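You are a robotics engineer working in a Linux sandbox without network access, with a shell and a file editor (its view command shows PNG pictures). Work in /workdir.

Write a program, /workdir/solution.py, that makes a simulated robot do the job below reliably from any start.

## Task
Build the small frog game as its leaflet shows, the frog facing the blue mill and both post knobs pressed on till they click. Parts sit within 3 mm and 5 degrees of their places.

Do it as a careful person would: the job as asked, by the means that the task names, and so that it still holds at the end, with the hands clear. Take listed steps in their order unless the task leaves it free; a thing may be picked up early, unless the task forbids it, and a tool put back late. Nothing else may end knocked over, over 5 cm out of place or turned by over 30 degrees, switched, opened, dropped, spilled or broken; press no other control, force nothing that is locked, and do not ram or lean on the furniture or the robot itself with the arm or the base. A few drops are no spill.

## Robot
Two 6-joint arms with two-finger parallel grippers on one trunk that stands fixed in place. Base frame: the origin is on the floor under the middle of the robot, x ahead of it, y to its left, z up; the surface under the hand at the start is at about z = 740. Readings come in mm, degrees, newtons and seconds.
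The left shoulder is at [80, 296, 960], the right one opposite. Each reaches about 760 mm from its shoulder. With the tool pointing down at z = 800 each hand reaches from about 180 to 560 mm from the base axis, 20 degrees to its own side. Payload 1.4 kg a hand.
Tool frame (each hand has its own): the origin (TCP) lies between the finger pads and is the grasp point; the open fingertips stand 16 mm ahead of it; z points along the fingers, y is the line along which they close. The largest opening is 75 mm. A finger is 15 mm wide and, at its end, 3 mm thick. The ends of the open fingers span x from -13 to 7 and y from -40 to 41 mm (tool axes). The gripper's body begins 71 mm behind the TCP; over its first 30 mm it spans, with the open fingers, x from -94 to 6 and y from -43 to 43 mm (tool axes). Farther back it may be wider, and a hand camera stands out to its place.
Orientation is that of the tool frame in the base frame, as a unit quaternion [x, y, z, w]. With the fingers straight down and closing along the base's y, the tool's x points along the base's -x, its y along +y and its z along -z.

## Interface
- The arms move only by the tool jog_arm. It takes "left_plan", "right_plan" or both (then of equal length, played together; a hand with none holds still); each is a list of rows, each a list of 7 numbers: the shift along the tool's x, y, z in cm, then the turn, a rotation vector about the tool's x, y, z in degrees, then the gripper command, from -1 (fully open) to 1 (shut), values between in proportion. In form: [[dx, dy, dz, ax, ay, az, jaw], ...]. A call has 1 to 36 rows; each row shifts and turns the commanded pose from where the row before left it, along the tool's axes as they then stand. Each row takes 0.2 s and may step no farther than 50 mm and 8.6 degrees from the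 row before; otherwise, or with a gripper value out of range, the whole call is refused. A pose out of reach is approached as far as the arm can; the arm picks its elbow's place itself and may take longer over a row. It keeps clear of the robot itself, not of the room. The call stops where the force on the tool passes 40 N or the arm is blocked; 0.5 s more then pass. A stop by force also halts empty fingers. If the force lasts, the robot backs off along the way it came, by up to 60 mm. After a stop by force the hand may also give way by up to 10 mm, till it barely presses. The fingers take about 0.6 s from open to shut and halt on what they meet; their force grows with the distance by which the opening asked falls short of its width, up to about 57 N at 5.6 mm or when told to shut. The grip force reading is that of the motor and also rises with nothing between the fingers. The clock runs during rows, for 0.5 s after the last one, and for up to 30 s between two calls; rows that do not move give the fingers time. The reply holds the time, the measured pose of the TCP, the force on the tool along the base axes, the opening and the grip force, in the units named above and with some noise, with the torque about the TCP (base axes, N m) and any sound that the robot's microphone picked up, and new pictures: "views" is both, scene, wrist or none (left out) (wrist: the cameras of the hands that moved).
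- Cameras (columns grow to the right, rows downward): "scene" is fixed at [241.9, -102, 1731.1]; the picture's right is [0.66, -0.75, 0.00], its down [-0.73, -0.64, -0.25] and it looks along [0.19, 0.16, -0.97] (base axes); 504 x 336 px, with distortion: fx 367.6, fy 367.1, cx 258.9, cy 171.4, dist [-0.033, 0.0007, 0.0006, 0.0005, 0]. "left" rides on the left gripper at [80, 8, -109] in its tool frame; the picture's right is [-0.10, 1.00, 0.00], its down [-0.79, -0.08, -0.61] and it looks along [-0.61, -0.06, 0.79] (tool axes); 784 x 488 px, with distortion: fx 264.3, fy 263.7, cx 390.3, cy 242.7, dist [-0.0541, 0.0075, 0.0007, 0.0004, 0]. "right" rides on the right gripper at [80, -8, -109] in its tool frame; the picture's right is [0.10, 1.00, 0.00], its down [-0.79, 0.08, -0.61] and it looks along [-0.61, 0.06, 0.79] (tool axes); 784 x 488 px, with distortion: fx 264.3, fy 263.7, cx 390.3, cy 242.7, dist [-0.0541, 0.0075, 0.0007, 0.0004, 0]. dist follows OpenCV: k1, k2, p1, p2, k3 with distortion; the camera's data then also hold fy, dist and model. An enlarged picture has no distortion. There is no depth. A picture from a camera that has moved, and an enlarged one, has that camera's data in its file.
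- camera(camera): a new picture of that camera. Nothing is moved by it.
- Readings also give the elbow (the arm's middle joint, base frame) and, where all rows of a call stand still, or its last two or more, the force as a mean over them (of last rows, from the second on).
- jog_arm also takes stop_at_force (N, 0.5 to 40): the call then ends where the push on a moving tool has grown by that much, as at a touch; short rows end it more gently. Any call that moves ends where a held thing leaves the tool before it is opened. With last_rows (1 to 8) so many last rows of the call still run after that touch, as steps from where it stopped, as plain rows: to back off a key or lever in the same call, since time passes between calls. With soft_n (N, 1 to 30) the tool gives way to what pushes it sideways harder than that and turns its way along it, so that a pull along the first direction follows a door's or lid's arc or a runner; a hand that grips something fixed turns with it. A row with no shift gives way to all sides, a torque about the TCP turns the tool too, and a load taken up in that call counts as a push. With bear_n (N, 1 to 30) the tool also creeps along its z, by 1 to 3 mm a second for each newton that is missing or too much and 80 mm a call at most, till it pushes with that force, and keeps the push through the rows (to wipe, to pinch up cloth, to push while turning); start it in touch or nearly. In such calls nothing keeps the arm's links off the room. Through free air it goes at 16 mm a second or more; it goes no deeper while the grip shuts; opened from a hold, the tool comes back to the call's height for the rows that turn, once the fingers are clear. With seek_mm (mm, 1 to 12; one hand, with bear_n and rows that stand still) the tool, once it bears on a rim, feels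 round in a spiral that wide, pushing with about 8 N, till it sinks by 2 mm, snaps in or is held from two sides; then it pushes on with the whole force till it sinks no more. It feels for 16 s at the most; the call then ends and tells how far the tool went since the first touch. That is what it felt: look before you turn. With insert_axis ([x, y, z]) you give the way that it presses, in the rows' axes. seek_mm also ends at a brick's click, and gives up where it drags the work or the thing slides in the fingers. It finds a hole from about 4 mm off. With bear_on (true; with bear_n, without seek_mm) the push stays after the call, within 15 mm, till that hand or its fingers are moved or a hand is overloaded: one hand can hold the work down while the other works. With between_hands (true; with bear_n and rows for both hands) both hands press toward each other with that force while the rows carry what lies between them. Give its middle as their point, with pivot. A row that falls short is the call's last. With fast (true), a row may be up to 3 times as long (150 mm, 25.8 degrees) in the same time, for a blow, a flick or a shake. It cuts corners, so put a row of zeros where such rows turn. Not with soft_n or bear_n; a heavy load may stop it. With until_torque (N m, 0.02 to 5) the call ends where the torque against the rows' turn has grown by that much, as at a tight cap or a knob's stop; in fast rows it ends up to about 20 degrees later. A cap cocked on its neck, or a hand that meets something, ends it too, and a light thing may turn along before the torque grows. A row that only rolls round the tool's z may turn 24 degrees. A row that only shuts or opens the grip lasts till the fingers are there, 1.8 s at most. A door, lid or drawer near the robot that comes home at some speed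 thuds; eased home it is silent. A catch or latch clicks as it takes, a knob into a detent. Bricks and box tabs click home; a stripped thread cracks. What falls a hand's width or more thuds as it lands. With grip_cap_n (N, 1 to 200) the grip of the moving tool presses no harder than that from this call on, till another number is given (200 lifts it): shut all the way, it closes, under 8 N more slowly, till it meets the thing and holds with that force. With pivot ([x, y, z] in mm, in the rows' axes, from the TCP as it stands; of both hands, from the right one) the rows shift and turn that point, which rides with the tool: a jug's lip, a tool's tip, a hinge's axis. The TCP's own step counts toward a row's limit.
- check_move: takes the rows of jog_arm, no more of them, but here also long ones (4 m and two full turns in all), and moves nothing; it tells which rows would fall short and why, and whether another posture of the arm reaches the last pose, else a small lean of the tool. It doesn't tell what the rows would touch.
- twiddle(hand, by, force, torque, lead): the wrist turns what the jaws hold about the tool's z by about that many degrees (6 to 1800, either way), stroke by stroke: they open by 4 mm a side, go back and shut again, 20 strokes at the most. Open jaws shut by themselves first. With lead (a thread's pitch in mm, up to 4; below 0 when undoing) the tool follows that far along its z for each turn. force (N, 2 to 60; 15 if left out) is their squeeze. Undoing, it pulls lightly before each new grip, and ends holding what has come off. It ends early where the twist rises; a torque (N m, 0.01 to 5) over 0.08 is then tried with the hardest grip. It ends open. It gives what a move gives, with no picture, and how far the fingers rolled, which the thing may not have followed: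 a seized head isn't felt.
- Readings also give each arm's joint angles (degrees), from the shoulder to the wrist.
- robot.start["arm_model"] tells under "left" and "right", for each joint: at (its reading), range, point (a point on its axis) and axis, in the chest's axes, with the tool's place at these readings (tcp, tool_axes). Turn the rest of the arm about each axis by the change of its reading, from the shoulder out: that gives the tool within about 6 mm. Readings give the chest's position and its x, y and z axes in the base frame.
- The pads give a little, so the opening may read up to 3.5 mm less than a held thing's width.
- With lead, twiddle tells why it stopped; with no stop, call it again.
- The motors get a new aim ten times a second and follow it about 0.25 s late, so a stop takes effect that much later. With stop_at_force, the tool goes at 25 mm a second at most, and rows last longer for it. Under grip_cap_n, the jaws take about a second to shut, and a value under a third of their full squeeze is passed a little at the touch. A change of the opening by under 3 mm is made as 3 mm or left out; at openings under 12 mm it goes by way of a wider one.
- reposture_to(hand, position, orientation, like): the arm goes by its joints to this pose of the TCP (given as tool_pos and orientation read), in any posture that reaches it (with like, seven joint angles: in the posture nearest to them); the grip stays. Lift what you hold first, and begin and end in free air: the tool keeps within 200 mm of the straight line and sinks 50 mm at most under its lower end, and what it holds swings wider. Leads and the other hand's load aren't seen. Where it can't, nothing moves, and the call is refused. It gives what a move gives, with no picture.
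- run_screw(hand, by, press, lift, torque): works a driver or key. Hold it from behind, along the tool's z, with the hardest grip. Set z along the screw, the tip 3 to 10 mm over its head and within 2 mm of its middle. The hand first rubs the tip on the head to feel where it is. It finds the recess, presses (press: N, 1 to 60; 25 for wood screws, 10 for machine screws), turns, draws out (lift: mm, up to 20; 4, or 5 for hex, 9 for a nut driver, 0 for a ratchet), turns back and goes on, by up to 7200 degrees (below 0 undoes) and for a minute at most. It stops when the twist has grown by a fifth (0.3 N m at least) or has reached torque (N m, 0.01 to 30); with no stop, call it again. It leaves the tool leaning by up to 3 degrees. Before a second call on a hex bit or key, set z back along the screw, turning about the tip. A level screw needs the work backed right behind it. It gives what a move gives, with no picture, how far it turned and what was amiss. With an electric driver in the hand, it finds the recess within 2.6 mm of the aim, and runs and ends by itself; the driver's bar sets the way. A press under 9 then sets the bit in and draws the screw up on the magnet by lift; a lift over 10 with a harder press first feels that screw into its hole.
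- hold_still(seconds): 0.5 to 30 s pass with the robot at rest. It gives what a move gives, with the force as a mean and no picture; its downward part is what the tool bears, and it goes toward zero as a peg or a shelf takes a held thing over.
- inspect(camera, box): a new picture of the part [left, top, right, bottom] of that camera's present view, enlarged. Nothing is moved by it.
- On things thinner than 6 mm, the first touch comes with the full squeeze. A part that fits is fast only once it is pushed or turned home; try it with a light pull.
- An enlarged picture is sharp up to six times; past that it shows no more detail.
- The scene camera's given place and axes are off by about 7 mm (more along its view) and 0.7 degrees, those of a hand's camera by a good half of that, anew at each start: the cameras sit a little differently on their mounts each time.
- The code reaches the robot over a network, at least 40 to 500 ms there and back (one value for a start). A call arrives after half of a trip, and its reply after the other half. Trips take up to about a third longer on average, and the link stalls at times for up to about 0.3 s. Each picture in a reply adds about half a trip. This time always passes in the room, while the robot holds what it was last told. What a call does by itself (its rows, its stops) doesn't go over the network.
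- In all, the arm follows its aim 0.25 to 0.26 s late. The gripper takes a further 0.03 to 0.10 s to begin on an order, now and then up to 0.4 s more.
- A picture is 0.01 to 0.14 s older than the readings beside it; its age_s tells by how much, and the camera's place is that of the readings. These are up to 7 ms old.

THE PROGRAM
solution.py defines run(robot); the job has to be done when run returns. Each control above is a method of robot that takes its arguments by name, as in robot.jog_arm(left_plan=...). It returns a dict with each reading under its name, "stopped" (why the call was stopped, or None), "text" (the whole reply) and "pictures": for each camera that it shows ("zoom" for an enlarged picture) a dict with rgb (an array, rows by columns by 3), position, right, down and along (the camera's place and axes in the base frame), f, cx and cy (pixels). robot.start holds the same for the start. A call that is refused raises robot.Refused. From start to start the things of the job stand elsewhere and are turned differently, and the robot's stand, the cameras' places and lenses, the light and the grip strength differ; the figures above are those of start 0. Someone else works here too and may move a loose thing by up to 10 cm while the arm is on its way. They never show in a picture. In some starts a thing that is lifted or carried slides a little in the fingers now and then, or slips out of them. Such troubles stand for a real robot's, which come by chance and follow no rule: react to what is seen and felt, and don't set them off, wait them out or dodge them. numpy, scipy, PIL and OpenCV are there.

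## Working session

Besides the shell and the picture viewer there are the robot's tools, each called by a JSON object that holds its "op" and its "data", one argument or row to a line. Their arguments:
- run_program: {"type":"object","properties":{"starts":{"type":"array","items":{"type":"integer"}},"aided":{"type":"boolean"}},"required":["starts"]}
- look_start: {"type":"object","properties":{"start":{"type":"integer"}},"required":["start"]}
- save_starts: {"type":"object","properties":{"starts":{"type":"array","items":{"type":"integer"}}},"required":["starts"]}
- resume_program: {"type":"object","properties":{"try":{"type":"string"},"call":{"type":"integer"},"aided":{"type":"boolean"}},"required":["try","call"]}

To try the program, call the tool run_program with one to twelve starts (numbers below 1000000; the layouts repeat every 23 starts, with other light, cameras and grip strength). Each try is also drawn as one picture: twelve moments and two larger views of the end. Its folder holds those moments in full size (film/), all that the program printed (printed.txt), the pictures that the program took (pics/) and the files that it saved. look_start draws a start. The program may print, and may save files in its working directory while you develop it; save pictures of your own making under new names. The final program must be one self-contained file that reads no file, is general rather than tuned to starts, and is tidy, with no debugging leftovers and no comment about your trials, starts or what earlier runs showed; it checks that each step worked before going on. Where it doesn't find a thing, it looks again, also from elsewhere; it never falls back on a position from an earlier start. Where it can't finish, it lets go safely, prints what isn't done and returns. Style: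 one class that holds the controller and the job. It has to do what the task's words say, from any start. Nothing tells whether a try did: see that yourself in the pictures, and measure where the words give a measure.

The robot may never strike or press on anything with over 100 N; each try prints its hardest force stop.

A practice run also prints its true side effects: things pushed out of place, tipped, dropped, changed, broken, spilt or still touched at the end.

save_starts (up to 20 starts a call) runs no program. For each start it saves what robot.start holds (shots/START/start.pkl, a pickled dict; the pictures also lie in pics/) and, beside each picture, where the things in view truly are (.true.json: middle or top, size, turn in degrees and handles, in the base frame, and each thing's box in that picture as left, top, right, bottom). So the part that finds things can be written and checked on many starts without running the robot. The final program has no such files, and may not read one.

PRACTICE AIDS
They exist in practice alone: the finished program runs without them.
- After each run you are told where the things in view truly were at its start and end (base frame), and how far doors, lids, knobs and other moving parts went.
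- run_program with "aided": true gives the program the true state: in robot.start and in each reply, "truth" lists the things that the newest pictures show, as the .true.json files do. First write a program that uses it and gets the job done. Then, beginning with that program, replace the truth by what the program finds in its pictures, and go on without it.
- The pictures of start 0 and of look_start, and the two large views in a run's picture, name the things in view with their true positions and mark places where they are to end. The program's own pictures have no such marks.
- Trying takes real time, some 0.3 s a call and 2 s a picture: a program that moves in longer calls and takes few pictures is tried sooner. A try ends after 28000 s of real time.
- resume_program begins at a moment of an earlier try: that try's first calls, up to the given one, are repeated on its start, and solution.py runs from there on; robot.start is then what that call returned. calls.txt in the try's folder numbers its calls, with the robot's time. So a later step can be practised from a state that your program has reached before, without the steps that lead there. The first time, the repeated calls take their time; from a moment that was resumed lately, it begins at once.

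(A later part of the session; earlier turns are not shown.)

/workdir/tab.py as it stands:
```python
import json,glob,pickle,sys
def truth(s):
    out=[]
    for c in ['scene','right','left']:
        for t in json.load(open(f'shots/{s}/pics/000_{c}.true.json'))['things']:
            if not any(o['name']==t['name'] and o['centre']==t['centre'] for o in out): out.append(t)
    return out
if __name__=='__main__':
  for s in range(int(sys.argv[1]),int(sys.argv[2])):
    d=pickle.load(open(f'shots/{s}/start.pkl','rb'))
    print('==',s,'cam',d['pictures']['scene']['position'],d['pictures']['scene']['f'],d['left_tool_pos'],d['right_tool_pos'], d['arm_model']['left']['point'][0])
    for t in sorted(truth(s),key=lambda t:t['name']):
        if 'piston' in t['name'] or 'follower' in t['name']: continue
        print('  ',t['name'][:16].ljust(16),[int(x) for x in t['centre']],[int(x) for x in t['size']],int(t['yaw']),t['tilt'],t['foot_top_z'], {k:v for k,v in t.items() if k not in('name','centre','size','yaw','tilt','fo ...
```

```bash
cd /workdir; python3 tab.py 12 25
```

```text
== 12 cam [ 122.4 -199.6 2038.5] 440.1 [270.1, 46.4, 984.1] [326.8, -219.4, 983.1] [60.0, 300.0, -40.9]
   blue mill        [406, -365, 753] [54, 25, 25] 95 0 [740.0, 765.0] 
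   board holder     [532, 108, 754] [150, 104, 28] 5 0 [740.0, 768.0] 
   brass frog       [263, 1, 763] [51, 56, 48] 5 111 [730.0, 795.0] 
   lettered back bo [528, 146, 794] [174, 8, 89] 5 0 [750.0, 839.0] 
   peg holder       [415, -260, 752] [60, 230, 24] -90 0 [740.0, 764.0] 
   post knob        [413, 232, 753] [23, 23, 26] 7 0 [740.0, 766.0] 
   post knob        [307, 190, 753] [23, 23, 26] -138 0 [740.0, 766.0] 
   sloping side boa [535, 70, 785] [144, 8, 70] 5 0 [750.0, 820.0] 
   sloping side boa [532, 108, 785] [144, 8, 70] 5 0 [750.0, 820.0] 
   small frog game  [472, -83, 818] [220, 190, 157] -89 0 [740.0, 897.0] 
   top rail         [318, -60, 746] [224, 24, 13] -98 0 [740.0, 753.0] 
   yellow bridge    [474, -341, 760] [46, 12, 40] -54 0 [740.0, 780.0] 
   yellow bridge    [648, -308, 760] [46, 12, 40] -144 0 [740.0, 780.0] 
   yellow sun       [597, -254, 766] [40, 12, 53] 34 0 [740.0, 793.0] 
== 13 cam [ 251.3  134.6 1755.6] 425.5 [308.6, 126.4, 984.2] [304.1, -147.3, 986.5] [60.0, 300.0, -40.9]
   blue mill        [602, 8, 753] [54, 25, 25] 105 0 [740.0, 765.0] 
   board holder     [500, 210, 754] [150, 104, 28] 5 0 [740.0, 768.0] 
   brass frog       [443, -230, 764] [51, 56, 48] -100 0 [740.0, 788.0] 
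   lettered back bo [496, 248, 794] [174, 8, 89] 5 0 [750.0, 839.0] 
   peg holder       [415, -145, 752] [60, 230, 24] -90 0 [740.0, 764.0] 
   post knob        [517, 324, 753] [23, 23, 26] -25 0 [740.0, 766.0] 
   post knob        [431, 312, 753] [23, 23, 26] 17 0 [740.0, 766.0] 
   sloping side boa [503, 172, 785] [144, 8, 70] 5 0 [750.0, 820.0] 
   sloping side boa [500, 210, 785] [144, 8, 70] 5 0 [750.0, 820.0] 
   small frog game  [455, 20, 818] [220, 190, 157] -90 0 [740.0, 897.0] 
   top rail         [310, 51, 746] [224, 24, 13] -85 0 [740.0, 753.0] 
   yellow bridge    [523, -189, 765] [46, 12, 40] -107 17 [739.0, 791.0] 
   yellow bridge    [606, -231, 760] [46, 12, 40] -144 0 [740.0, 780.0] 
   yellow sun       [354, -234, 766] [40, 12, 53] 104 0 [740.0, 793.0] 
== 14 cam [ 105.1  139.  2198.2] 440.1 [279.1, 440.5, 1018.5] [242.9, -480.6, 1032.5] [60.0, 300.0, -40.9]
   blue mill        [640, -27, 753] [54, 25, 25] 160 0 [740.0, 765.0] 
   board holder     [498, 187, 754] [150, 104, 28] 3 0 [740.0, 768.0] 
   brass frog       [367, -255, 764] [51, 56, 48] 40 0 [740.0, 788.0] 
   lettered back bo [496, 225, 794] [174, 8, 89] 3 0 [750.0, 839.0] 
   post knob        [476, 278, 753] [23, 23, 26] -144 0 [740.0, 766.0] 
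   post knob        [372, 178, 753] [23, 23, 26] -57 0 [740.0, 766.0] 
   sloping side boa [500, 149, 785] [144, 8, 70] 3 0 [750.0, 820.0] 
   sloping side boa [498, 187, 785] [144, 8, 70] 3 0 [750.0, 820.0] 
   small frog game  [498, 0, 818] [220, 190, 157] -89 0 [740.0, 897.0] 
   top rail         [369, 24, 746] [224, 24, 13] 89 0 [740.0, 753.0] 
   yellow bridge    [509, -229, 760] [46, 12, 40] -135 0 [740.0, 780.0] 
   yellow bridge    [446, -240, 760] [46, 12, 40] 167 0 [740.0, 780.0] 
   yellow sun       [645, -245, 766] [40, 12, 53] 52 0 [740.0, 793.0] 
== 15 cam [ 224.3 -309.4 1729.2] 287.7 [271.1, 16.0, 1010.2] [306.5, -249.1, 982.8] [60.0, 300.0, -40.9]
   blue mill        [607, -211, 753] [54, 25, 25] -131 0 [740.0, 765.0] 
   board holder     [479, 100, 754] [150, 104, 28] -8 0 [740.0, 768.0] 
   brass frog       [420, -412, 764] [51, 56, 48] 44 0 [740.0, 788.0] 
   lettered back bo [484, 138, 794] [174, 8, 89] -8 0 [750.0, 839.0] 
   peg holder       [415, -310, 752] [60, 230, 24] -90 0 [740.0, 764.0] 
   post knob        [299, 60, 753] [23, 23, 26] -28 0 [740.0, 766.0] 
   post knob        [366, 82, 753] [23, 23, 26] 33 0 [740.0, 766.0] 
   sloping side boa [474, 62, 785] [144, 8, 70] -8 0 [750.0, 820.0] 
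   sloping side boa [479, 100, 785] [144, 8, 70] -8 0 [750.0, 820.0] 
   small frog game  [450, -111, 818] [220, 190, 157] -91 0 [740.0, 897.0] 
   top rail         [303, -148, 746] [224, 24, 13] -78 0 [740.0, 753.0] 
   yellow bridge    [279, -251, 763] [46, 12, 40] 28 90 [740.0, 786.0] 
   yellow bridge    [578, -346, 760] [46, 12, 40] -178 0 [740.0, 780.0] 
   yellow sun       [344, -389, 766] [40, 12, 53] 167 0 [740.0, 793.0] 
== 16 cam [  64.   200.7 1815.7] 440.1 [303.2, 387.6, 983.6] [319.9, -300.8, 1025.0] [60.0, 300.0, -40.9]
   blue mill        [570, -382, 753] [54, 25, 25] -122 0 [740.0, 765.0] 
   brass frog       [407, -356, 764] [51, 56, 48] 64 0 [740.0, 788.0] 
   lettered back bo [465, 128, 794] [174, 8, 89] -6 0 [750.0, 839.0] 
   peg holder       [365, -260, 752] [60, 230, 24] -90 0 [740.0, 764.0] 
   post knob        [261, 107, 753] [23, 23, 26] -8 0 [740.0, 766.0] 
   post knob        [494, 202, 753] [23, 23, 26] 58 0 [740.0, 766.0] 
   sloping side boa [457, 52, 785] [144, 8, 70] -6 0 [750.0, 820.0] 
   sloping side boa [461, 90, 785] [144, 8, 70] -6 0 [750.0, 820.0] 
   small frog game  [432, -98, 818] [220, 190, 157] 176 0 [740.0, 897.0] 
   top rail         [267, -59, 746] [224, 24, 13] -93 0 [740.0, 753.0] 
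   yellow bridge    [216, -263, 746] [46, 12, 40] 50 90 [740.0, 752.0] 
   yellow bridge    [226, -323, 760] [46, 12, 40] -161 0 [740.0, 780.0] 
   yellow sun       [520, -314, 766] [40, 12, 53] -145 0 [740.0, 793.0] 
== 17 cam [ 179.9  178.9 1858.6] 310.7 [283.3, 432.2, 982.9] [338.8, -203.3, 984.3] [60.0, 300.0, -40.9]
   blue mill        [613, -355, 753] [54, 25, 25] 124 0 [740.0, 765.0] 
   brass frog       [383, -346, 764] [51, 56, 48] 101 0 [740.0, 788.0] 
   lettered back bo [442, 116, 794] [174, 8, 89] -9 0 [750.0, 839.0] 
   peg holder       [415, -260, 752] [60, 230, 24] -90 0 [740.0, 764.0] 
   post knob        [396, 267, 753] [23, 23, 26] 60 0 [740.0, 766.0] 
   post knob        [586, 89, 753] [23, 23, 26] -131 0 [740.0, 766.0] 
   sloping side boa [431, 41, 785] [144, 8, 70] -9 0 [750.0, 820.0] 
   sloping side boa [437, 78, 785] [144, 8, 70] -9 0 [750.0, 820.0] 
   small frog game  [466, -96, 818] [220, 190, 157] -1 0 [740.0, 897.0] 
   top rail         [305, -54, 746] [224, 24, 13] -83 0 [740.0, 753.0] 
   yellow bridge    [281, -227, 760] [46, 12, 40] 112 0 [740.0, 780.0] 
   yellow bridge    [614, -203, 760] [46, 12, 40] -65 0 [740.0, 780.0] 
   yellow sun       [613, 3, 766] [40, 12, 53] -62 0 [740.0, 793.0] 
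== 18 cam [ 430.4 -651.2 1366.5] 382.8 [298.6, 146.0, 983.1] [262.1, -76.8, 983.8] [60.0, 300.0, -40.9]
   blue mill        [653, -218, 753] [54, 25, 25] -89 0 [740.0, 765.0] 
   board holder     [545, 228, 754] [150, 104, 28] 17 0 [740.0, 768.0] 
   brass frog       [553, -201, 764] [51, 56, 48] -124 0 [740.0, 788.0] 
   lettered back bo [534, 265, 794] [174, 8, 89] 17 0 [750.0, 839.0] 
   peg holder       [533, -140, 752] [60, 230, 24] -91 0 [740.0, 764.0] 
   post knob        [406, 330, 753] [23, 23, 26] 95 0 [740.0, 766.0] 
   post knob        [401, 279, 753] [23, 23, 26] 126 0 [740.0, 766.0] 
   sloping side boa [556, 192, 785] [144, 8, 70] 17 0 [750.0, 820.0] 
   sloping side boa [545, 228, 785] [144, 8, 70] 17 0 [750.0, 820.0] 
   small frog game  [555, 20, 818] [220, 190, 157] -90 0 [740.0, 897.0] 
   top rail         [400, 42, 746] [224, 24, 13] -90 0 [740.0, 753.0] 
   yellow bridge    [434, 36, 746] [46, 12, 40] -92 90 [740.0, 752.0] 
   yellow bridge    [416, -241, 760] [46, 12, 40] -113 0 [740.0, 780.0] 
   yellow sun       [702, -15, 766] [40, 12, 53] -155 0 [740.0, 793.0] 
== 19 cam [ 265.3 -171.9 1722.1] 422.7 [266.4, 461.0, 981.2] [307.3, -126.6, 983.0] [60.0, 300.0, -40.9]
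   blue mill        [601, 163, 753] [54, 25, 25] 104 0 [740.0, 765.0] 
   brass frog       [306, 7, 777] [51, 56, 48] 131 0 [753.0, 801.0] 
   lettered back bo [484, 249, 794] [174, 8, 89] -7 0 [750.0, 839.0] 
   peg holder       [415, -160, 752] [60, 230, 24] -90 0 [740.0, 764.0] 
   post knob        [307, 276, 753] [23, 23, 26] -98 0 [740.0, 766.0] 
   post knob        [598, 61, 753] [23, 23, 26] -169 0 [740.0, 766.0] 
   sloping side boa [475, 173, 785] [144, 8, 70] -7 0 [750.0, 820.0] 
   sloping side boa [479, 211, 785] [144, 8, 70] -7 0 [750.0, 820.0] 
   small frog game  [466, 1, 818] [220, 190, 157] -93 0 [740.0, 897.0] 
   top rail         [312, 10, 746] [224, 24, 13] -90 0 [740.0, 753.0] 
   yellow bridge    [532, -231, 760] [46, 12, 40] -158 0 [740.0, 780.0] 
   yellow bridge    [381, -245, 760] [46, 12, 40] -93 0 [740.0, 780.0] 
   yellow sun       [610, -23, 766] [40, 12, 53] -131 0 [740.0, 793.0] 
== 20 cam [ 303.4 -313.8 1728.4] 368.0 [264.2, 66.3, 983.9] [333.7, -209.4, 983.3] [60.0, 300.0, -40.9]
   blue mill        [316, -354, 753] [54, 25, 25] -177 0 [740.0, 765.0] 
   board holder     [449, 158, 754] [150, 104, 28] 4 0 [740.0, 768.0] 
   brass frog       [421, -326, 764] [51, 56, 48] 98 0 [740.0, 788.0] 
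   lettered back bo [446, 195, 794] [174, 8, 89] 4 0 [750.0, 839.0] 
   peg holder       [465, -260, 752] [60, 230, 24] -90 0 [740.0, 764.0] 
   post knob        [335, 134, 753] [23, 23, 26] -66 0 [740.0, 766.0] 
   post knob        [317, 17, 753] [23, 23, 26] 57 0 [740.0, 766.0] 
   sloping side boa [451, 120, 785] [144, 8, 70] 4 0 [750.0, 820.0] 
   sloping side boa [449, 158, 785] [144, 8, 70] 4 0 [750.0, 820.0] 
   small frog game  [505, -80, 818] [220, 190, 157] -90 0 [740.0, 897.0] 
   top rail         [362, -80, 746] [224, 24, 13] -90 0 [740.0, 753.0] 
   yellow bridge    [374, -44, 766] [46, 12, 40] 179 23 [738.0, 793.0] 
   yellow bridge    [647, -138, 760] [46, 12, 40] 79 0 [740.0, 780.0] 
   yellow sun       [637, -186, 766] [40, 12, 53] -161 0 [740.0, 793.0] 
== 21 cam [  95.   914.5 1655.5] 440.1 [314.3, 113.9, 983.4] [298.7, -147.3, 1026.3] [60.0, 300.0, -40.9]
   blue mill        [571, -265, 753] [54, 25, 25] -67 0 [740.0, 765.0] 
   board holder     [399, 205, 754] [150, 104, 28] -13 0 [740.0, 768.0] 
   brass frog       [357, -282, 759] [51, 56, 48] -31 36 [724.0, 795.0] 
   frog game leafle [700, 19, 873] [420, 193, 265] -97 0 [740.0, 1005.0] 
   lettered back bo [408, 242, 794] [174, 8, 89] -13 0 [750.0, 839.0] 
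   peg holder       [365, -210, 752] [60, 230, 24] -90 0 [740.0, 764.0] 
   post knob        [239, 189, 753] [23, 23, 26] 58 0 [740.0, 766.0] 
   post knob        [263, 254, 753] [23, 23, 26] -117 0 [740.0, 766.0] 
   sloping side boa [391, 168, 785] [144, 8, 70] -13 0 [750.0, 820.0] 
   sloping side boa [399, 205, 785] [144, 8, 70] -13 0 [750.0, 820.0] 
   small frog game  [451, -34, 818] [220, 190, 157] -80 0 [740.0, 897.0] 
   top rail         [298, 0, 746] [224, 24, 13] -86 0 [740.0, 753.0] 
   yellow bridge    [223, 21, 760] [46, 12, 40] 72 0 [740.0, 780.0] 
   yellow bridge    [241, -38, 763] [46, 12, 40] 176 90 [740.0, 786.0] 
   yellow sun       [286, -273, 766] [40, 12, 53] -49 0 [740.0, 793.0] 
== 22 cam [ 179.7 -526.5 2071.6] 440.1 [273.6, 10.5, 985.1] [311.0, -242.6, 983.4] [60.0, 300.0, -40.9]
   blue mill        [574, -336, 753] [54, 25, 25] 107 0 [740.0, 765.0] 
   board holder     [362, 60, 754] [150, 104, 28] 9 0 [740.0, 768.0] 
   brass frog       [444, -407, 764] [51, 56, 48] -41 0 [740.0, 788.0] 
   lettered back bo [357, 98, 794] [174, 8, 89] 9 0 [750.0, 839.0] 
   peg holder       [415, -310, 752] [60, 230, 24] -90 0 [740.0, 764.0] 
   post knob        [530, 145, 753] [23, 23, 26] 156 0 [740.0, 766.0] 
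   post knob        [590, -48, 753] [23, 23, 26] 11 0 [740.0, 766.0] 
   sloping side boa [368, 22, 785] [144, 8, 70] 9 0 [750.0, 820.0] 
   sloping side boa [362, 60, 785] [144, 8, 70] 9 0 [750.0, 820.0] 
   small frog game  [455, -130, 818] [220, 190, 157] -90 0 [740.0, 897.0] 
   top rail         [293, -133, 746] [224, 24, 13] -96 0 [740.0, 753.0] 
   yellow bridge    [329, -190, 746] [46, 12, 40] 70 90 [740.0, 752.0] 
   yellow bridge    [581, -228, 760] [46, 12, 40] 76 0 [740.0, 780.0] 
   yellow sun       [558, -405, 766] [40, 12, 53] 65 0 [740.0, 793.0] 
== 23 cam [ 157.6 -661.1 1322.2] 370.3 [339.6, 202.2, 983.1] [265.4, -65.0, 982.6] [60.0, 300.0, -40.9]
   blue mill        [301, -242, 753] [54, 25, 25] -146 0 [740.0, 765.0] 
   board holder     [447, 263, 754] [150, 104, 28] 7 0 [740.0, 768.0] 
   brass frog       [477, -213, 765] [51, 56, 48] -116 37 [729.0, 801.0] 
   lettered back bo [442, 301, 794] [174, 8, 89] 7 0 [750.0, 839.0] 
   peg holder       [449, -151, 752] [60, 230, 24] -83 0 [740.0, 764.0] 
   post knob        [584, 109, 753] [23, 23, 26] 119 0 [740.0, 766.0] 
   post knob        [355, 161, 753] [23, 23, 26] 141 0 [740.0, 766.0] 
   sloping side boa [452, 225, 785] [144, 8, 70] 7 0 [750.0, 820.0] 
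   sloping side boa [447, 263, 785] [144, 8, 70] 7 0 [750.0, 820.0] 
   small frog game  [455, 20, 818] [220, 190, 157] -90 0 [740.0, 897.0] 
   top rail         [298, 69, 746] [224, 24, 13] -87 0 [740.0, 753.0] 
   yellow bridge    [335, 41, 763] [46, 12, 40] 122 90 [740.0, 786.0] 
   yellow bridge    [617, -80, 760] [46, 12, 40] 89 0 [740.0, 780.0] 
   yellow sun       [593, 33, 766] [40, 12, 53] -24 0 [740.0, 793.0] 
== 24 cam [ 175.1 -850.  1108.3] 440.1 [303.2, 389.5, 980.3] [317.7, -311.4, 983.7] [60.0, 300.0, -40.9]
   blue mill        [510, -351, 753] [54, 25, 25] 38 0 [740.0, 765.0] 
   brass frog       [308, -13, 777] [51, 56, 48] -76 0 [753.0, 801.0] 
   lettered back bo [445, 147, 794] [174, 8, 89] 9 0 [750.0, 839.0] 
   peg holder       [415, -260, 752] [60, 230, 24] -90 0 [740.0, 764.0] 
   post knob        [504, 253, 753] [23, 23, 26] 42 0 [740.0, 766.0] 
   post knob        [595, 32, 753] [23, 23, 26] 137 0 [740.0, 766.0] 
   sloping side boa [457, 72, 785] [144, 8, 70] 9 0 [750.0, 820.0] 
   sloping side boa [451, 109, 785] [144, 8, 70] 9 0 [750.0, 820.0] 
   small frog game  [455, -80, 818] [220, 190, 157] -90 0 [740.0, 897.0] 
   top rail         [316, -44, 746] [224, 24, 13] -83 0 [740.0, 753.0] 
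   yellow bridge    [431, -336, 760] [46, 12, 40] -166 0 [740.0, 780.0] 
   yellow bridge    [647, -306, 760] [46, 12, 40] 126 0 [740.0, 780.0] 
   yellow sun       [371, -356, 766] [40, 12, 53] -135 0 [740.0, 793.0] 
```

```bash
cd /workdir; cat > solution.py <<'E'
def run(robot):
    r = robot.inspect(camera="scene", box=[270, 0, 400, 90])
    r = robot.inspect(camera="scene", box=[370, 20, 500, 110])
    r = robot.inspect(camera="scene", box=[270, 40, 400, 130])
    r = robot.inspect(camera="scene", box=[370, 80, 500, 170])
    print({k:(v if k!='rgb' else v.shape) for k,v in r['pictures']['zoom'].items()})
    print(dir(robot))
E
```

```text
(no output)
```

{"op": "run_program", "data": {
  "starts": [0],
  "aided": true
}}

```text
start 0: the program ran to its end; ended at 1 s after 4 calls; force stops 0; side effects: none; picture: runs/004_start0/film.png
truly, at the start (base frame, mm): small frog game base middle [455.0, 20.0, 818.0], turned -90.0 degrees; brass frog middle [477.0, -213.0, 765.0], turned -116.0 degrees; blue mill middle [301.0, -242.0, 753.0], turned -146.0 degrees; yellow bridge middle [335.0, 41.0, 763.0], turned 122.0 degrees; sloping side board middle [452.0, 225.0, 785.0], turned 7.0 degrees; yellow bridge middle [617.0, -80.0, 760.0], turned 89.0 degrees; sloping side board middle [447.0, 263.0, 785.0], turned 7.0 degrees; lettered back board middle [442.0, 301.0, 794.0], turned 7.0 degrees; top rail middle [298.0, 69.0, 746.0], turned -87.0 degrees; yellow sun middle [593.0, 33.0, 766.0], turned -24.0 degrees; post knob middle [584.0, 109.0, 753.0], turned 119.0 degrees; post knob middle [355.0, 161.0, 753.0], turned 141.0 degrees; board holder middle [447.0, 263.0, 754.0], turned 7.0 degrees; peg holder middle [449.0, -151.0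, 752.0], turned -83.0 degrees; piston wing nut middle [430.0, 570.0, 751.0], turned -90.0 degrees; brass follower middle [340.0, 600.0, 745.0], turned -90.0 degrees
truly, at the end (base frame, mm): small frog game base middle [455.0, 20.0, 818.0], turned -90.0 degrees; brass frog middle [477.0, -213.0, 765.0], turned -116.0 degrees; blue mill middle [301.0, -242.0, 753.0], turned -146.0 degrees; yellow bridge middle [335.0, 41.0, 763.0], turned 122.0 degrees; sloping side board middle [452.0, 225.0, 785.0], turned 7.0 degrees; yellow bridge middle [617.0, -80.0, 760.0], turned 89.0 degrees; sloping side board middle [447.0, 263.0, 785.0], turned 7.0 degrees; lettered back board middle [442.0, 301.0, 794.0], turned 7.0 degrees; top rail middle [298.0, 69.0, 746.0], turned -87.0 degrees; yellow sun middle [593.0, 33.0, 766.0], turned -24.0 degrees; post knob middle [584.0, 109.0, 753.0], turned 119.0 degrees; post knob middle [355.0, 161.0, 753.0], turned 141.0 degrees; board holder middle [447.0, 263.0, 754.0], turned 7.0 degrees; peg holder middle [449.0, -151.0, 752.0], turned -83.0 degrees; piston wing nut middle [430.0, 570.0, 751.0], turned -90.0 degrees; brass follower middle [340.0, 600.0, 745.0], turned -90.0 degrees
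{'position': array([ 241.9, -102. , 1731.1]), 'right': array([ 0.6608, -0.7506,  0.    ]), 'down': array([-0.7271, -0.6401, -0.248 ]), 'along': array([ 0.1861,  0.1639, -0.9688]), 'f': 1329.5, 'cx': -392.6, 'cy': 336.8, 'age_s': 0.024, 'rgb': (332, 504, 3)}
['Refused', '__class__', '__copy__', '__deepcopy__', '__delattr__', '__dict__', '__dir__', '__doc__', '__eq__', '__firstlineno__', '__format__', '__ge__', '__getattr__', '__getattribute__', '__getstate__', '__gt__', '__hash__', '__init__', '__init_subclass__', '__le__', '__lt__', '__module__', '__ne__', '__new__', '__reduce__', '__reduce_ex__', '__repr__', '__setattr__', '__sizeof__', '__static_attributes__', '__str__', '__subclasshook__', '__weakref__', '_answer', '_n', 'start']
```

```bash
cd /workdir; ls -R runs/004_start0; cat runs/004_start0/calls.txt
```

```text
runs/004_start0:
calls.txt
film
film.png
pics
printed.txt
solution.py

runs/004_start0/film:
00_0s.png
01_0s.png
02_0s.png
03_0s.png
04_0s.png
05_0s.png
06_1s.png
07_1s.png
08_1s.png
09_1s.png
10_1s.png
11_1s.png

runs/004_start0/pics:
000_left.json
000_left.png
000_right.json
000_right.png
000_scene.json
000_scene.png
001_zoom.json
001_zoom.png
002_zoom.json
002_zoom.png
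003_zoom.json
003_zoom.png
004_zoom.json
004_zoom.png
1 0.1 s inspect
2 0.2 s inspect
3 0.3 s inspect
4 0.4 s inspect
```

View /workdir/runs/004_start0/film.png

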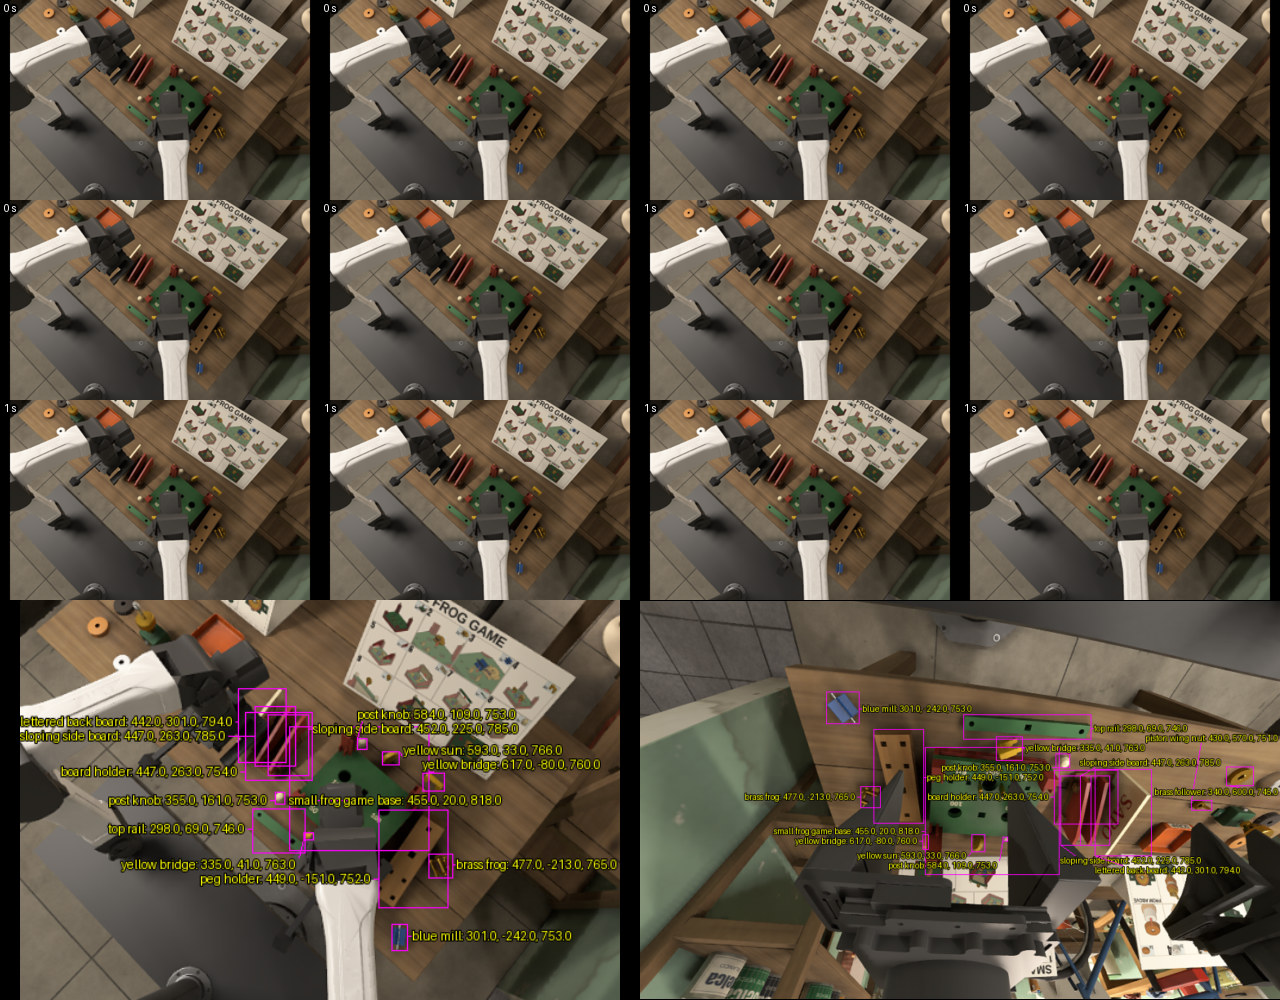

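```bash
cd /workdir; python3 -c "
from PIL import Image
ims=[Image.open(f'runs/004_start0/pics/00{i}_zoom.png') for i in range(1,5)]
W=Image.new('RGB',(1008,700))
for i,im in enumerate(ims): W.paste(im,((i%2)*504,(i//2)*350))
W.resize((1512,1050),Image.LANCZOS).save('pics/a.png')
"
```

```text
(no output)
```

View /workdir/pics/a.png

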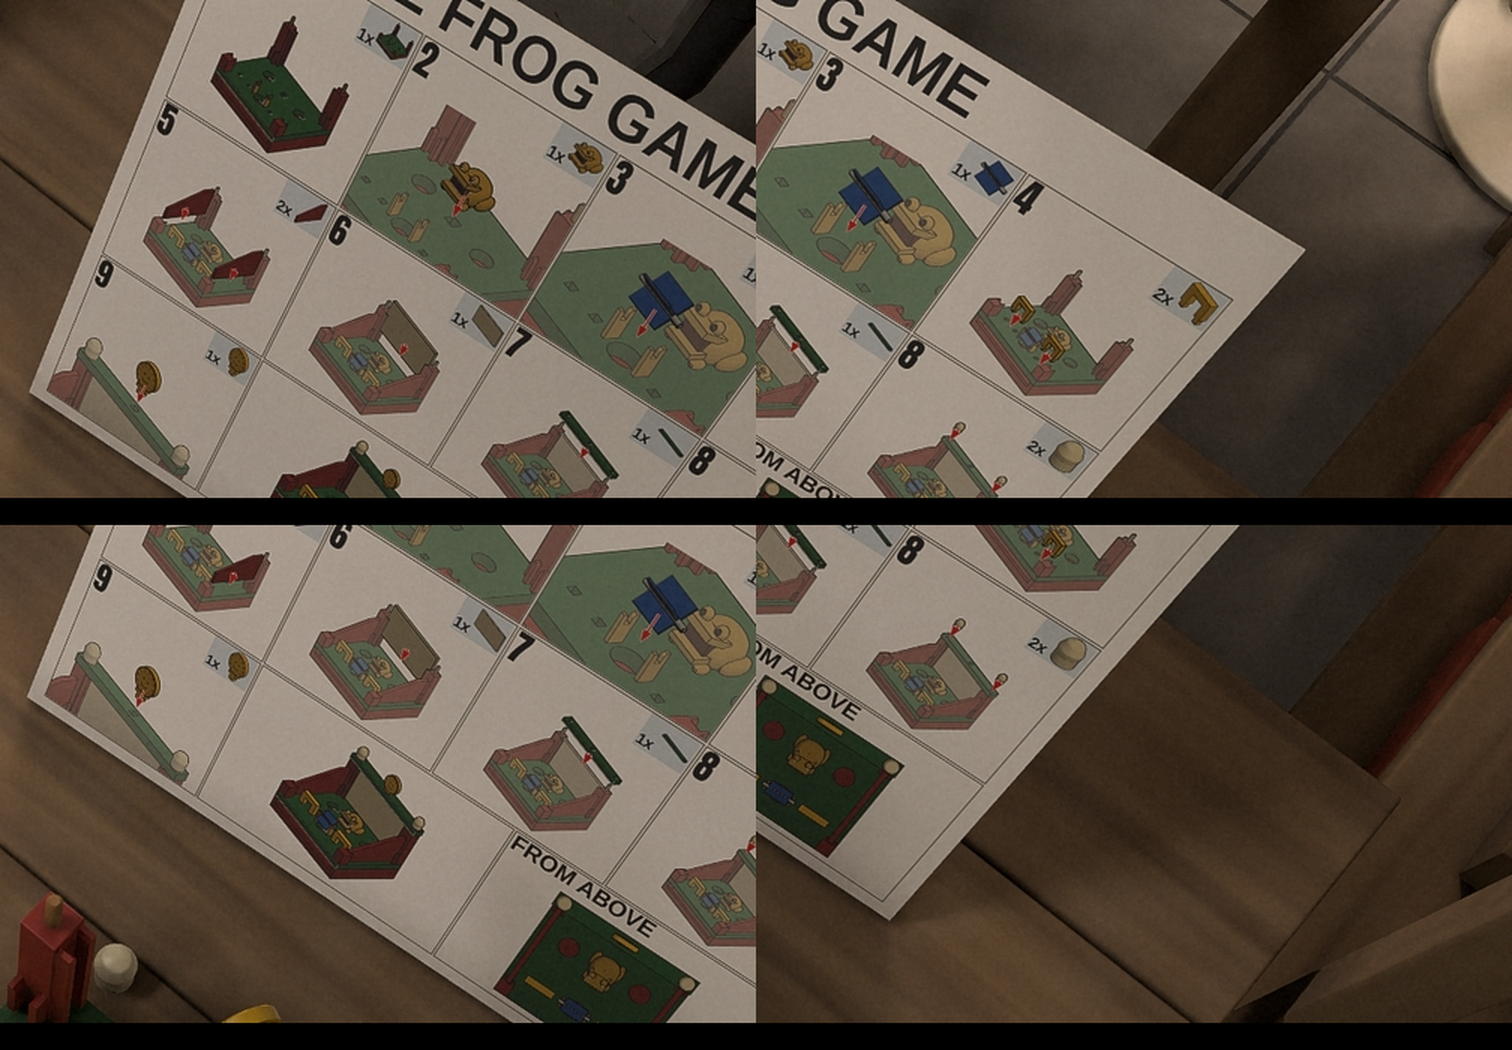

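```bash
mkdir -p /workdir/dev; cd /workdir; cat > dev/basic.py <<'E'
import numpy as np, pickle, cv2
from scipy.spatial.transform import Rotation as Rot
np.set_printoptions(precision=2, suppress=True, linewidth=160)
def rv(v): return Rot.from_rotvec(np.asarray(v,float),degrees=True).as_matrix()
def T(R=np.eye(3),p=(0,0,0)):
    M=np.eye(4); M[:3,:3]=R; M[:3,3]=p; return M
def inv(M): return T(M[:3,:3].T,-M[:3,:3].T@M[:3,3])
DOWN=np.diag([-1.,1,-1])
def tool(p,yaw=0,pitch=0,roll=0): return T(rv([0,0,yaw])@rv([0,-pitch,0])@rv([roll,0,0])@DOWN,p)
def ik(hand,M):
    s=1 if hand=='left' else -1
    R=M[:3,:3]; W=M[:3,3]-166.3*R[:,2]-44*R[:,0]-np.array([60,300*s,960])
    az=np.arctan2(W[1],W[0]); Rz=rv([0,0,-np.degrees(az)]); z=Rz@R[:,2]; x=Rz@R[:,0]
    pit=np.arctan2(z[0],z[2])%(2*np.pi); side=np.arcsin(z[1])
    u=np.array([np.sin(pit),0,np.cos(pit)]); n=np.array([-np.cos(pit),0,np.sin(pit)])
    r=np.hypot(W[0],W[1])-20-74*u[0]; h=W[2]-74*u[2]; d=np.hypot(r,h)
    c=(d*d-264**2-252.3**2)/(2*264*252.3)
    if abs(c)>1: return None
    e=np.arccos(c); q1=np.arctan2(r,h)-np.arctan2(252.3*np.sin(e),264+252.3*np.cos(e))
    q1,e,pit,side,az=np.degrees([q1,e,pit,side,az]); q3=e+13.77
    roll=np.degrees(np.arctan2(-x@np.cross(n,z),-x@n))
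    return np.array([-s*az,q1,0,q3,pit-q1-q3,90+s*side,s*roll])
class Dev:
    def __init__(s,robot):
        s.r=robot; s.last=robot.start; s.cmd={h:s.pose(h) for h in('left','right')}; s.jaw={'left':-1,'right':-1}; s.log=[]
    def pose(s,h): return T(Rot.from_quat(s.last[h+'_orientation']).as_matrix(),s.last[h+'_tool_pos'])
    def rows(s,h,G,step=30,ang=7,jaw=None):
        A=s.cmd[h]; jaw=s.jaw[h] if jaw is None else jaw
        w=Rot.from_matrix(A[:3,:3].T@G[:3,:3]).as_rotvec(degrees=True); d=G[:3,3]-A[:3,3]
        n=int(max(1,np.ceil(np.linalg.norm(d)/step),np.ceil(np.linalg.norm(w)/ang))); out=[]
        for i in range(n):
            R=A[:3,:3]@rv(w*i/n); out.append([float(v) for v in [*(R.T@d/n/10),*(w/n),jaw]])
        s.cmd[h]=G.copy(); s.jaw[h]=jaw
        return out
    def go(s,h,G,step=30,jaw=None,extra=0,**k):
        rows=s.rows(h,G,step,jaw=jaw)+[[0,0,0,0,0,0,s.jaw[h]]]*extra
        while rows:
            s.last=s.r.jog_arm(**{h+'_plan':rows[:36]},**k); rows=rows[36:]
        P=s.pose(h); q=ik(h,P)
        print(h,'t',s.last['clock'],'goal',G[:3,3],'err',P[:3,3]-G[:3,3],Rot.from_matrix(P[:3,:3]@G[:3,:3].T).as_rotvec(degrees=True),'F',s.last[h+'_ft_force'],'q',s.last[h+'_joint angles'],'ikerr',None if q is None else np.abs(q-s.last[h+'_joint angles']).max().round(1),s.last['stopped'])
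    def snap(s,h,box=None,tag=''):
        r=s.r.camera(camera=h) if box is None else s.r.inspect(camera=h,box=box)
        p=r['pictures'][h if box is None else 'zoom']
        s.log.append(dict(tag=tag,hand=h,box=box,pic=p,read={k:v for k,v in r.items() if k!='pictures'}))
        return r
    def save(s): pickle.dump(s.log,open('log.pkl','wb'))
E
cat > dev/e1.py <<'E'
def run(robot):
    d=Dev(robot)
    for h in('left','right'): print(ik(h,d.pose(h)),robot.start[h+'_joint angles'])
    d.go('left',tool([300,400,1000]))
    h='right'
    d.go(h,tool([400,-40,1000],0,10))
    print(d.last['text'])
    for i in range(3): d.go(h,d.cmd[h])
    d.go(h,tool([430,20,960],0,-10))
    r=d.snap(h); print(r.keys())
    d.snap(h,[240,60,540,247])
    d.go(h,tool([520,0,1000],0,30))
    d.snap(h)
    d.go(h,tool([450,20,930],0,-20))
    d.snap(h)
    d.snap(h,[240,60,540,247])
    d.go(h,tool([400,20,900],0,0))
    d.snap(h)
    d.snap(h,[240,100,540,287])
    d.save()
E
cat dev/basic.py dev/e1.py > solution.py
```

```text
(no output)
```

{"op": "run_program", "data": {
  "starts": [13],
  "aided": true
}}

```text
start 13: the program ran to its end; ended at 16 s after 16 calls; force stops 0; side effects: none; picture: runs/005_start13/film.png
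truly, at the start (base frame, mm): small frog game base middle [455.0, 20.0, 818.0], turned -90.0 degrees; brass frog middle [443.0, -230.0, 764.0], turned -100.0 degrees; blue mill middle [602.0, 8.0, 753.0], turned 105.0 degrees; yellow bridge middle [523.0, -189.0, 765.0], turned -107.0 degrees; sloping side board middle [503.0, 172.0, 785.0], turned 5.0 degrees; yellow bridge middle [606.0, -231.0, 760.0], turned -144.0 degrees; sloping side board middle [500.0, 210.0, 785.0], turned 5.0 degrees; lettered back board middle [496.0, 248.0, 794.0], turned 5.0 degrees; top rail middle [310.0, 51.0, 746.0], turned -85.0 degrees; yellow sun middle [354.0, -234.0, 766.0], turned 104.0 degrees; post knob middle [517.0, 324.0, 753.0], turned -25.0 degrees; post knob middle [431.0, 312.0, 753.0], turned 17.0 degrees; peg holder middle [415.0, -145.0, 752.0], turned -90.0 degrees; board holder middle [500.0, 210.0, 754.0], turned 5.0 degrees
truly, at the end (base frame, mm): small frog game base middle [455.0, 20.0, 818.0], turned -90.0 degrees; brass frog middle [443.0, -230.0, 764.0], turned -100.0 degrees; blue mill middle [602.0, 8.0, 753.0], turned 105.0 degrees; yellow bridge middle [523.0, -189.0, 765.0], turned -107.0 degrees; sloping side board middle [503.0, 172.0, 785.0], turned 5.0 degrees; yellow bridge middle [606.0, -231.0, 760.0], turned -144.0 degrees; sloping side board middle [500.0, 210.0, 785.0], turned 5.0 degrees; lettered back board middle [496.0, 248.0, 794.0], turned 5.0 degrees; top rail middle [310.0, 51.0, 746.0], turned -85.0 degrees; yellow sun middle [354.0, -234.0, 766.0], turned 104.0 degrees; post knob middle [517.0, 324.0, 753.0], turned -25.0 degrees; post knob middle [431.0, 312.0, 753.0], turned 17.0 degrees; peg holder middle [415.0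, -145.0, 752.0], turned -90.0 degrees; brass follower middle [340.0, 600.0, 745.0], turned -90.0 degrees; piston wing nut middle [430.0, 570.0, 751.0], turned -90.0 degrees; board holder middle [500.0, 210.0, 754.0], turned 5.0 degrees
[30.38 14.61  0.   87.12 77.93 89.41 30.49] [30.4, 14.6, 0.0, 87.1, 77.9, 89.4, 30.5]
[28.09 10.6   0.   91.3  76.82 90.29 27.97] [28.1, 10.7, 0.0, 91.2, 76.9, 90.4, 28.0]
left t 2.7 goal [ 300.  400. 1000.] err [ 0.6  0.2 -0.1] [ 0.34 -0.23  0.11] F [-2.2, -1.5, -2.4] q [-19.3, 6.3, 0.0, 93.4, 80.0, 90.3, -19.1] ikerr 0.1 None
right t 4.4 goal [ 400.  -40. 1000.] err [-0.7 -0.5  2. ] [0.31 0.13 0.37] F [-5.7, -5.3, -3.3] q [36.1, 40.2, 0.0, 43.9, 87.7, 95.5, 35.4] ikerr 0.0 None
clock: 4.4
left_tool_pos: [300.6, 400.2, 999.9]
left_orientation: [-0.002, 1.0, 0.003, 0.002]
left_ft_force: [-2.6, -0.6, -1.5]
left_moment: [0.07, 0.02, 0.02]
left_finger_gap: 75.1
left_finger_force: 0.0
left_joint angles: [-19.3, 6.3, 0.0, 93.4, 80.0, 90.3, -19.1]
left_elbow: [106.0, 315.9, 1221.9]
right_tool_pos: [399.3, -40.5, 1002.0]
right_orientation: [-0.003, 0.996, 0.003, 0.086]
right_ft_force: [-5.7, -5.3, -3.3]
right_moment: [0.08, -0.03, 0.07]
right_finger_gap: 75.1
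right_finger_force: 0.1
right_joint angles: [36.1, 40.2, 0.0, 43.9, 87.7, 95.5, 35.4]
right_elbow: [213.9, -188.1, 1161.9]
right joints allow a turn about the tool's z of: [80.0, -10.0]
chest position: [-0.0, -0.1, 959.9]
chest axes: [[1.0, 0.0, 0.0], [0.0, 1.0, 0.0], [0.0, 0.0, 1.0]]
right t 5.4 goal [ 400.  -40. 1000.] err [-0.7 -0.3  2.1] [0.43 0.13 0.38] F [-3.7, -2.7, -1.8] q [36.1, 40.2, 0.0, 43.9, 87.6, 95.5, 35.4] ikerr 0.1 None
right t 6.3 goal [ 400.  -40. 1000.] err [-0.7 -0.3  2.1] [0.43 0.13 0.38] F [-4.0, -3.0, -2.7] q [36.1, 40.2, 0.0, 43.9, 87.6, 95.5, 35.4] ikerr 0.1 None
right t 7.3 goal [ 400.  -40. 1000.] err [-0.7 -0.3  2.1] [0.43 0.13 0.38] F [-4.1, -3.5, -1.8] q [36.1, 40.2, 0.0, 43.9, 87.6, 95.5, 35.4] ikerr 0.1 None
right t 8.3 goal [430.  20. 960.] err [-30.9 -59.   40.7] [  0.37 -19.76   0.31] F [-2.9, -2.5, -0.7] q [36.3, 40.4, 0.0, 43.9, 87.6, 95.5, 35.6] ikerr 0.2 None
dict_keys(['stopped', 'text', 'taken', 'truth', 'pictures'])
right t 11.0 goal [ 520.    0. 1000.] err [-47.7 -58.1  62.1] [ -0.05 -18.67  -0.25] F [2.3, 1.6, 1.4] q [37.4, 18.0, 0.0, 74.6, 45.3, 117.4, 27.0] ikerr 0.1 None
right t 13.3 goal [450.  20. 930.] err [ -7.5 -65.   76.1] [  0.31 -36.32   0.42] F [3.2, 2.3, 3.7] q [33.9, 45.8, 0.0, 33.2, 87.3, 98.8, 32.5] ikerr 0.3 None
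right t 15.4 goal [400.  20. 900.] err [ 20.9 -64.1  45.4] [  0.   -34.91   0.12] F [4.6, 3.4, 0.9] q [40.2, 20.1, 0.0, 91.7, 40.1, 111.6, 34.7] ikerr 0.1 None
```

```bash
cd /workdir; cat >> dev/basic.py <<'E'
LO=np.array([-148,-88,-1,2,-88,2,-118]); HI=np.array([173,118,1,175,88,178,118])
def ok(h,M,m=2):
    q=ik(h,M); return q is not None and (q[[0,1,3,4,5,6]]>LO[[0,1,3,4,5,6]]+m).all() and (q[[0,1,3,4,5,6]]<HI[[0,1,3,4,5,6]]-m).all() and q[3]>20
E
cat > dev/reach.py <<'E'
exec(open('dev/basic.py').read())
for pitch in (-20,-10,0,10,20,30,45,60):
    print(pitch,[ (z,(lambda a:(min(a),max(a)) if a else None)([r for r in range(100,800,5) if ok('left',tool([60+r,300,z],0,pitch))])) for z in (750,800,850,900,950,1000)])
E
python3 dev/reach.py
```

```text
-20 [(750, (100, 400)), (800, (100, 390)), (850, (100, 360)), (900, (100, 320)), (950, (100, 240)), (1000, None)]
-10 [(750, (100, 450)), (800, (100, 440)), (850, (100, 420)), (900, (100, 385)), (950, (100, 330)), (1000, None)]
0 [(750, (100, 490)), (800, (100, 485)), (850, (100, 470)), (900, (100, 450)), (950, (100, 410)), (1000, (110, 335))]
10 [(750, (110, 530)), (800, (100, 525)), (850, (100, 515)), (900, (100, 495)), (950, (100, 470)), (1000, (100, 425))]
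20 [(750, (150, 575)), (800, (110, 565)), (850, (100, 555)), (900, (100, 540)), (950, (100, 520)), (1000, (100, 490))]
30 [(750, (195, 615)), (800, (165, 610)), (850, (100, 600)), (900, (100, 585)), (950, (100, 565)), (1000, (100, 540))]
45 [(750, (255, 670)), (800, (245, 670)), (850, (185, 665)), (900, (120, 650)), (950, (100, 635)), (1000, (100, 610))]
60 [(750, (335, 715)), (800, (300, 720)), (850, (290, 715)), (900, (185, 710)), (950, (160, 695)), (1000, (125, 680))]
```

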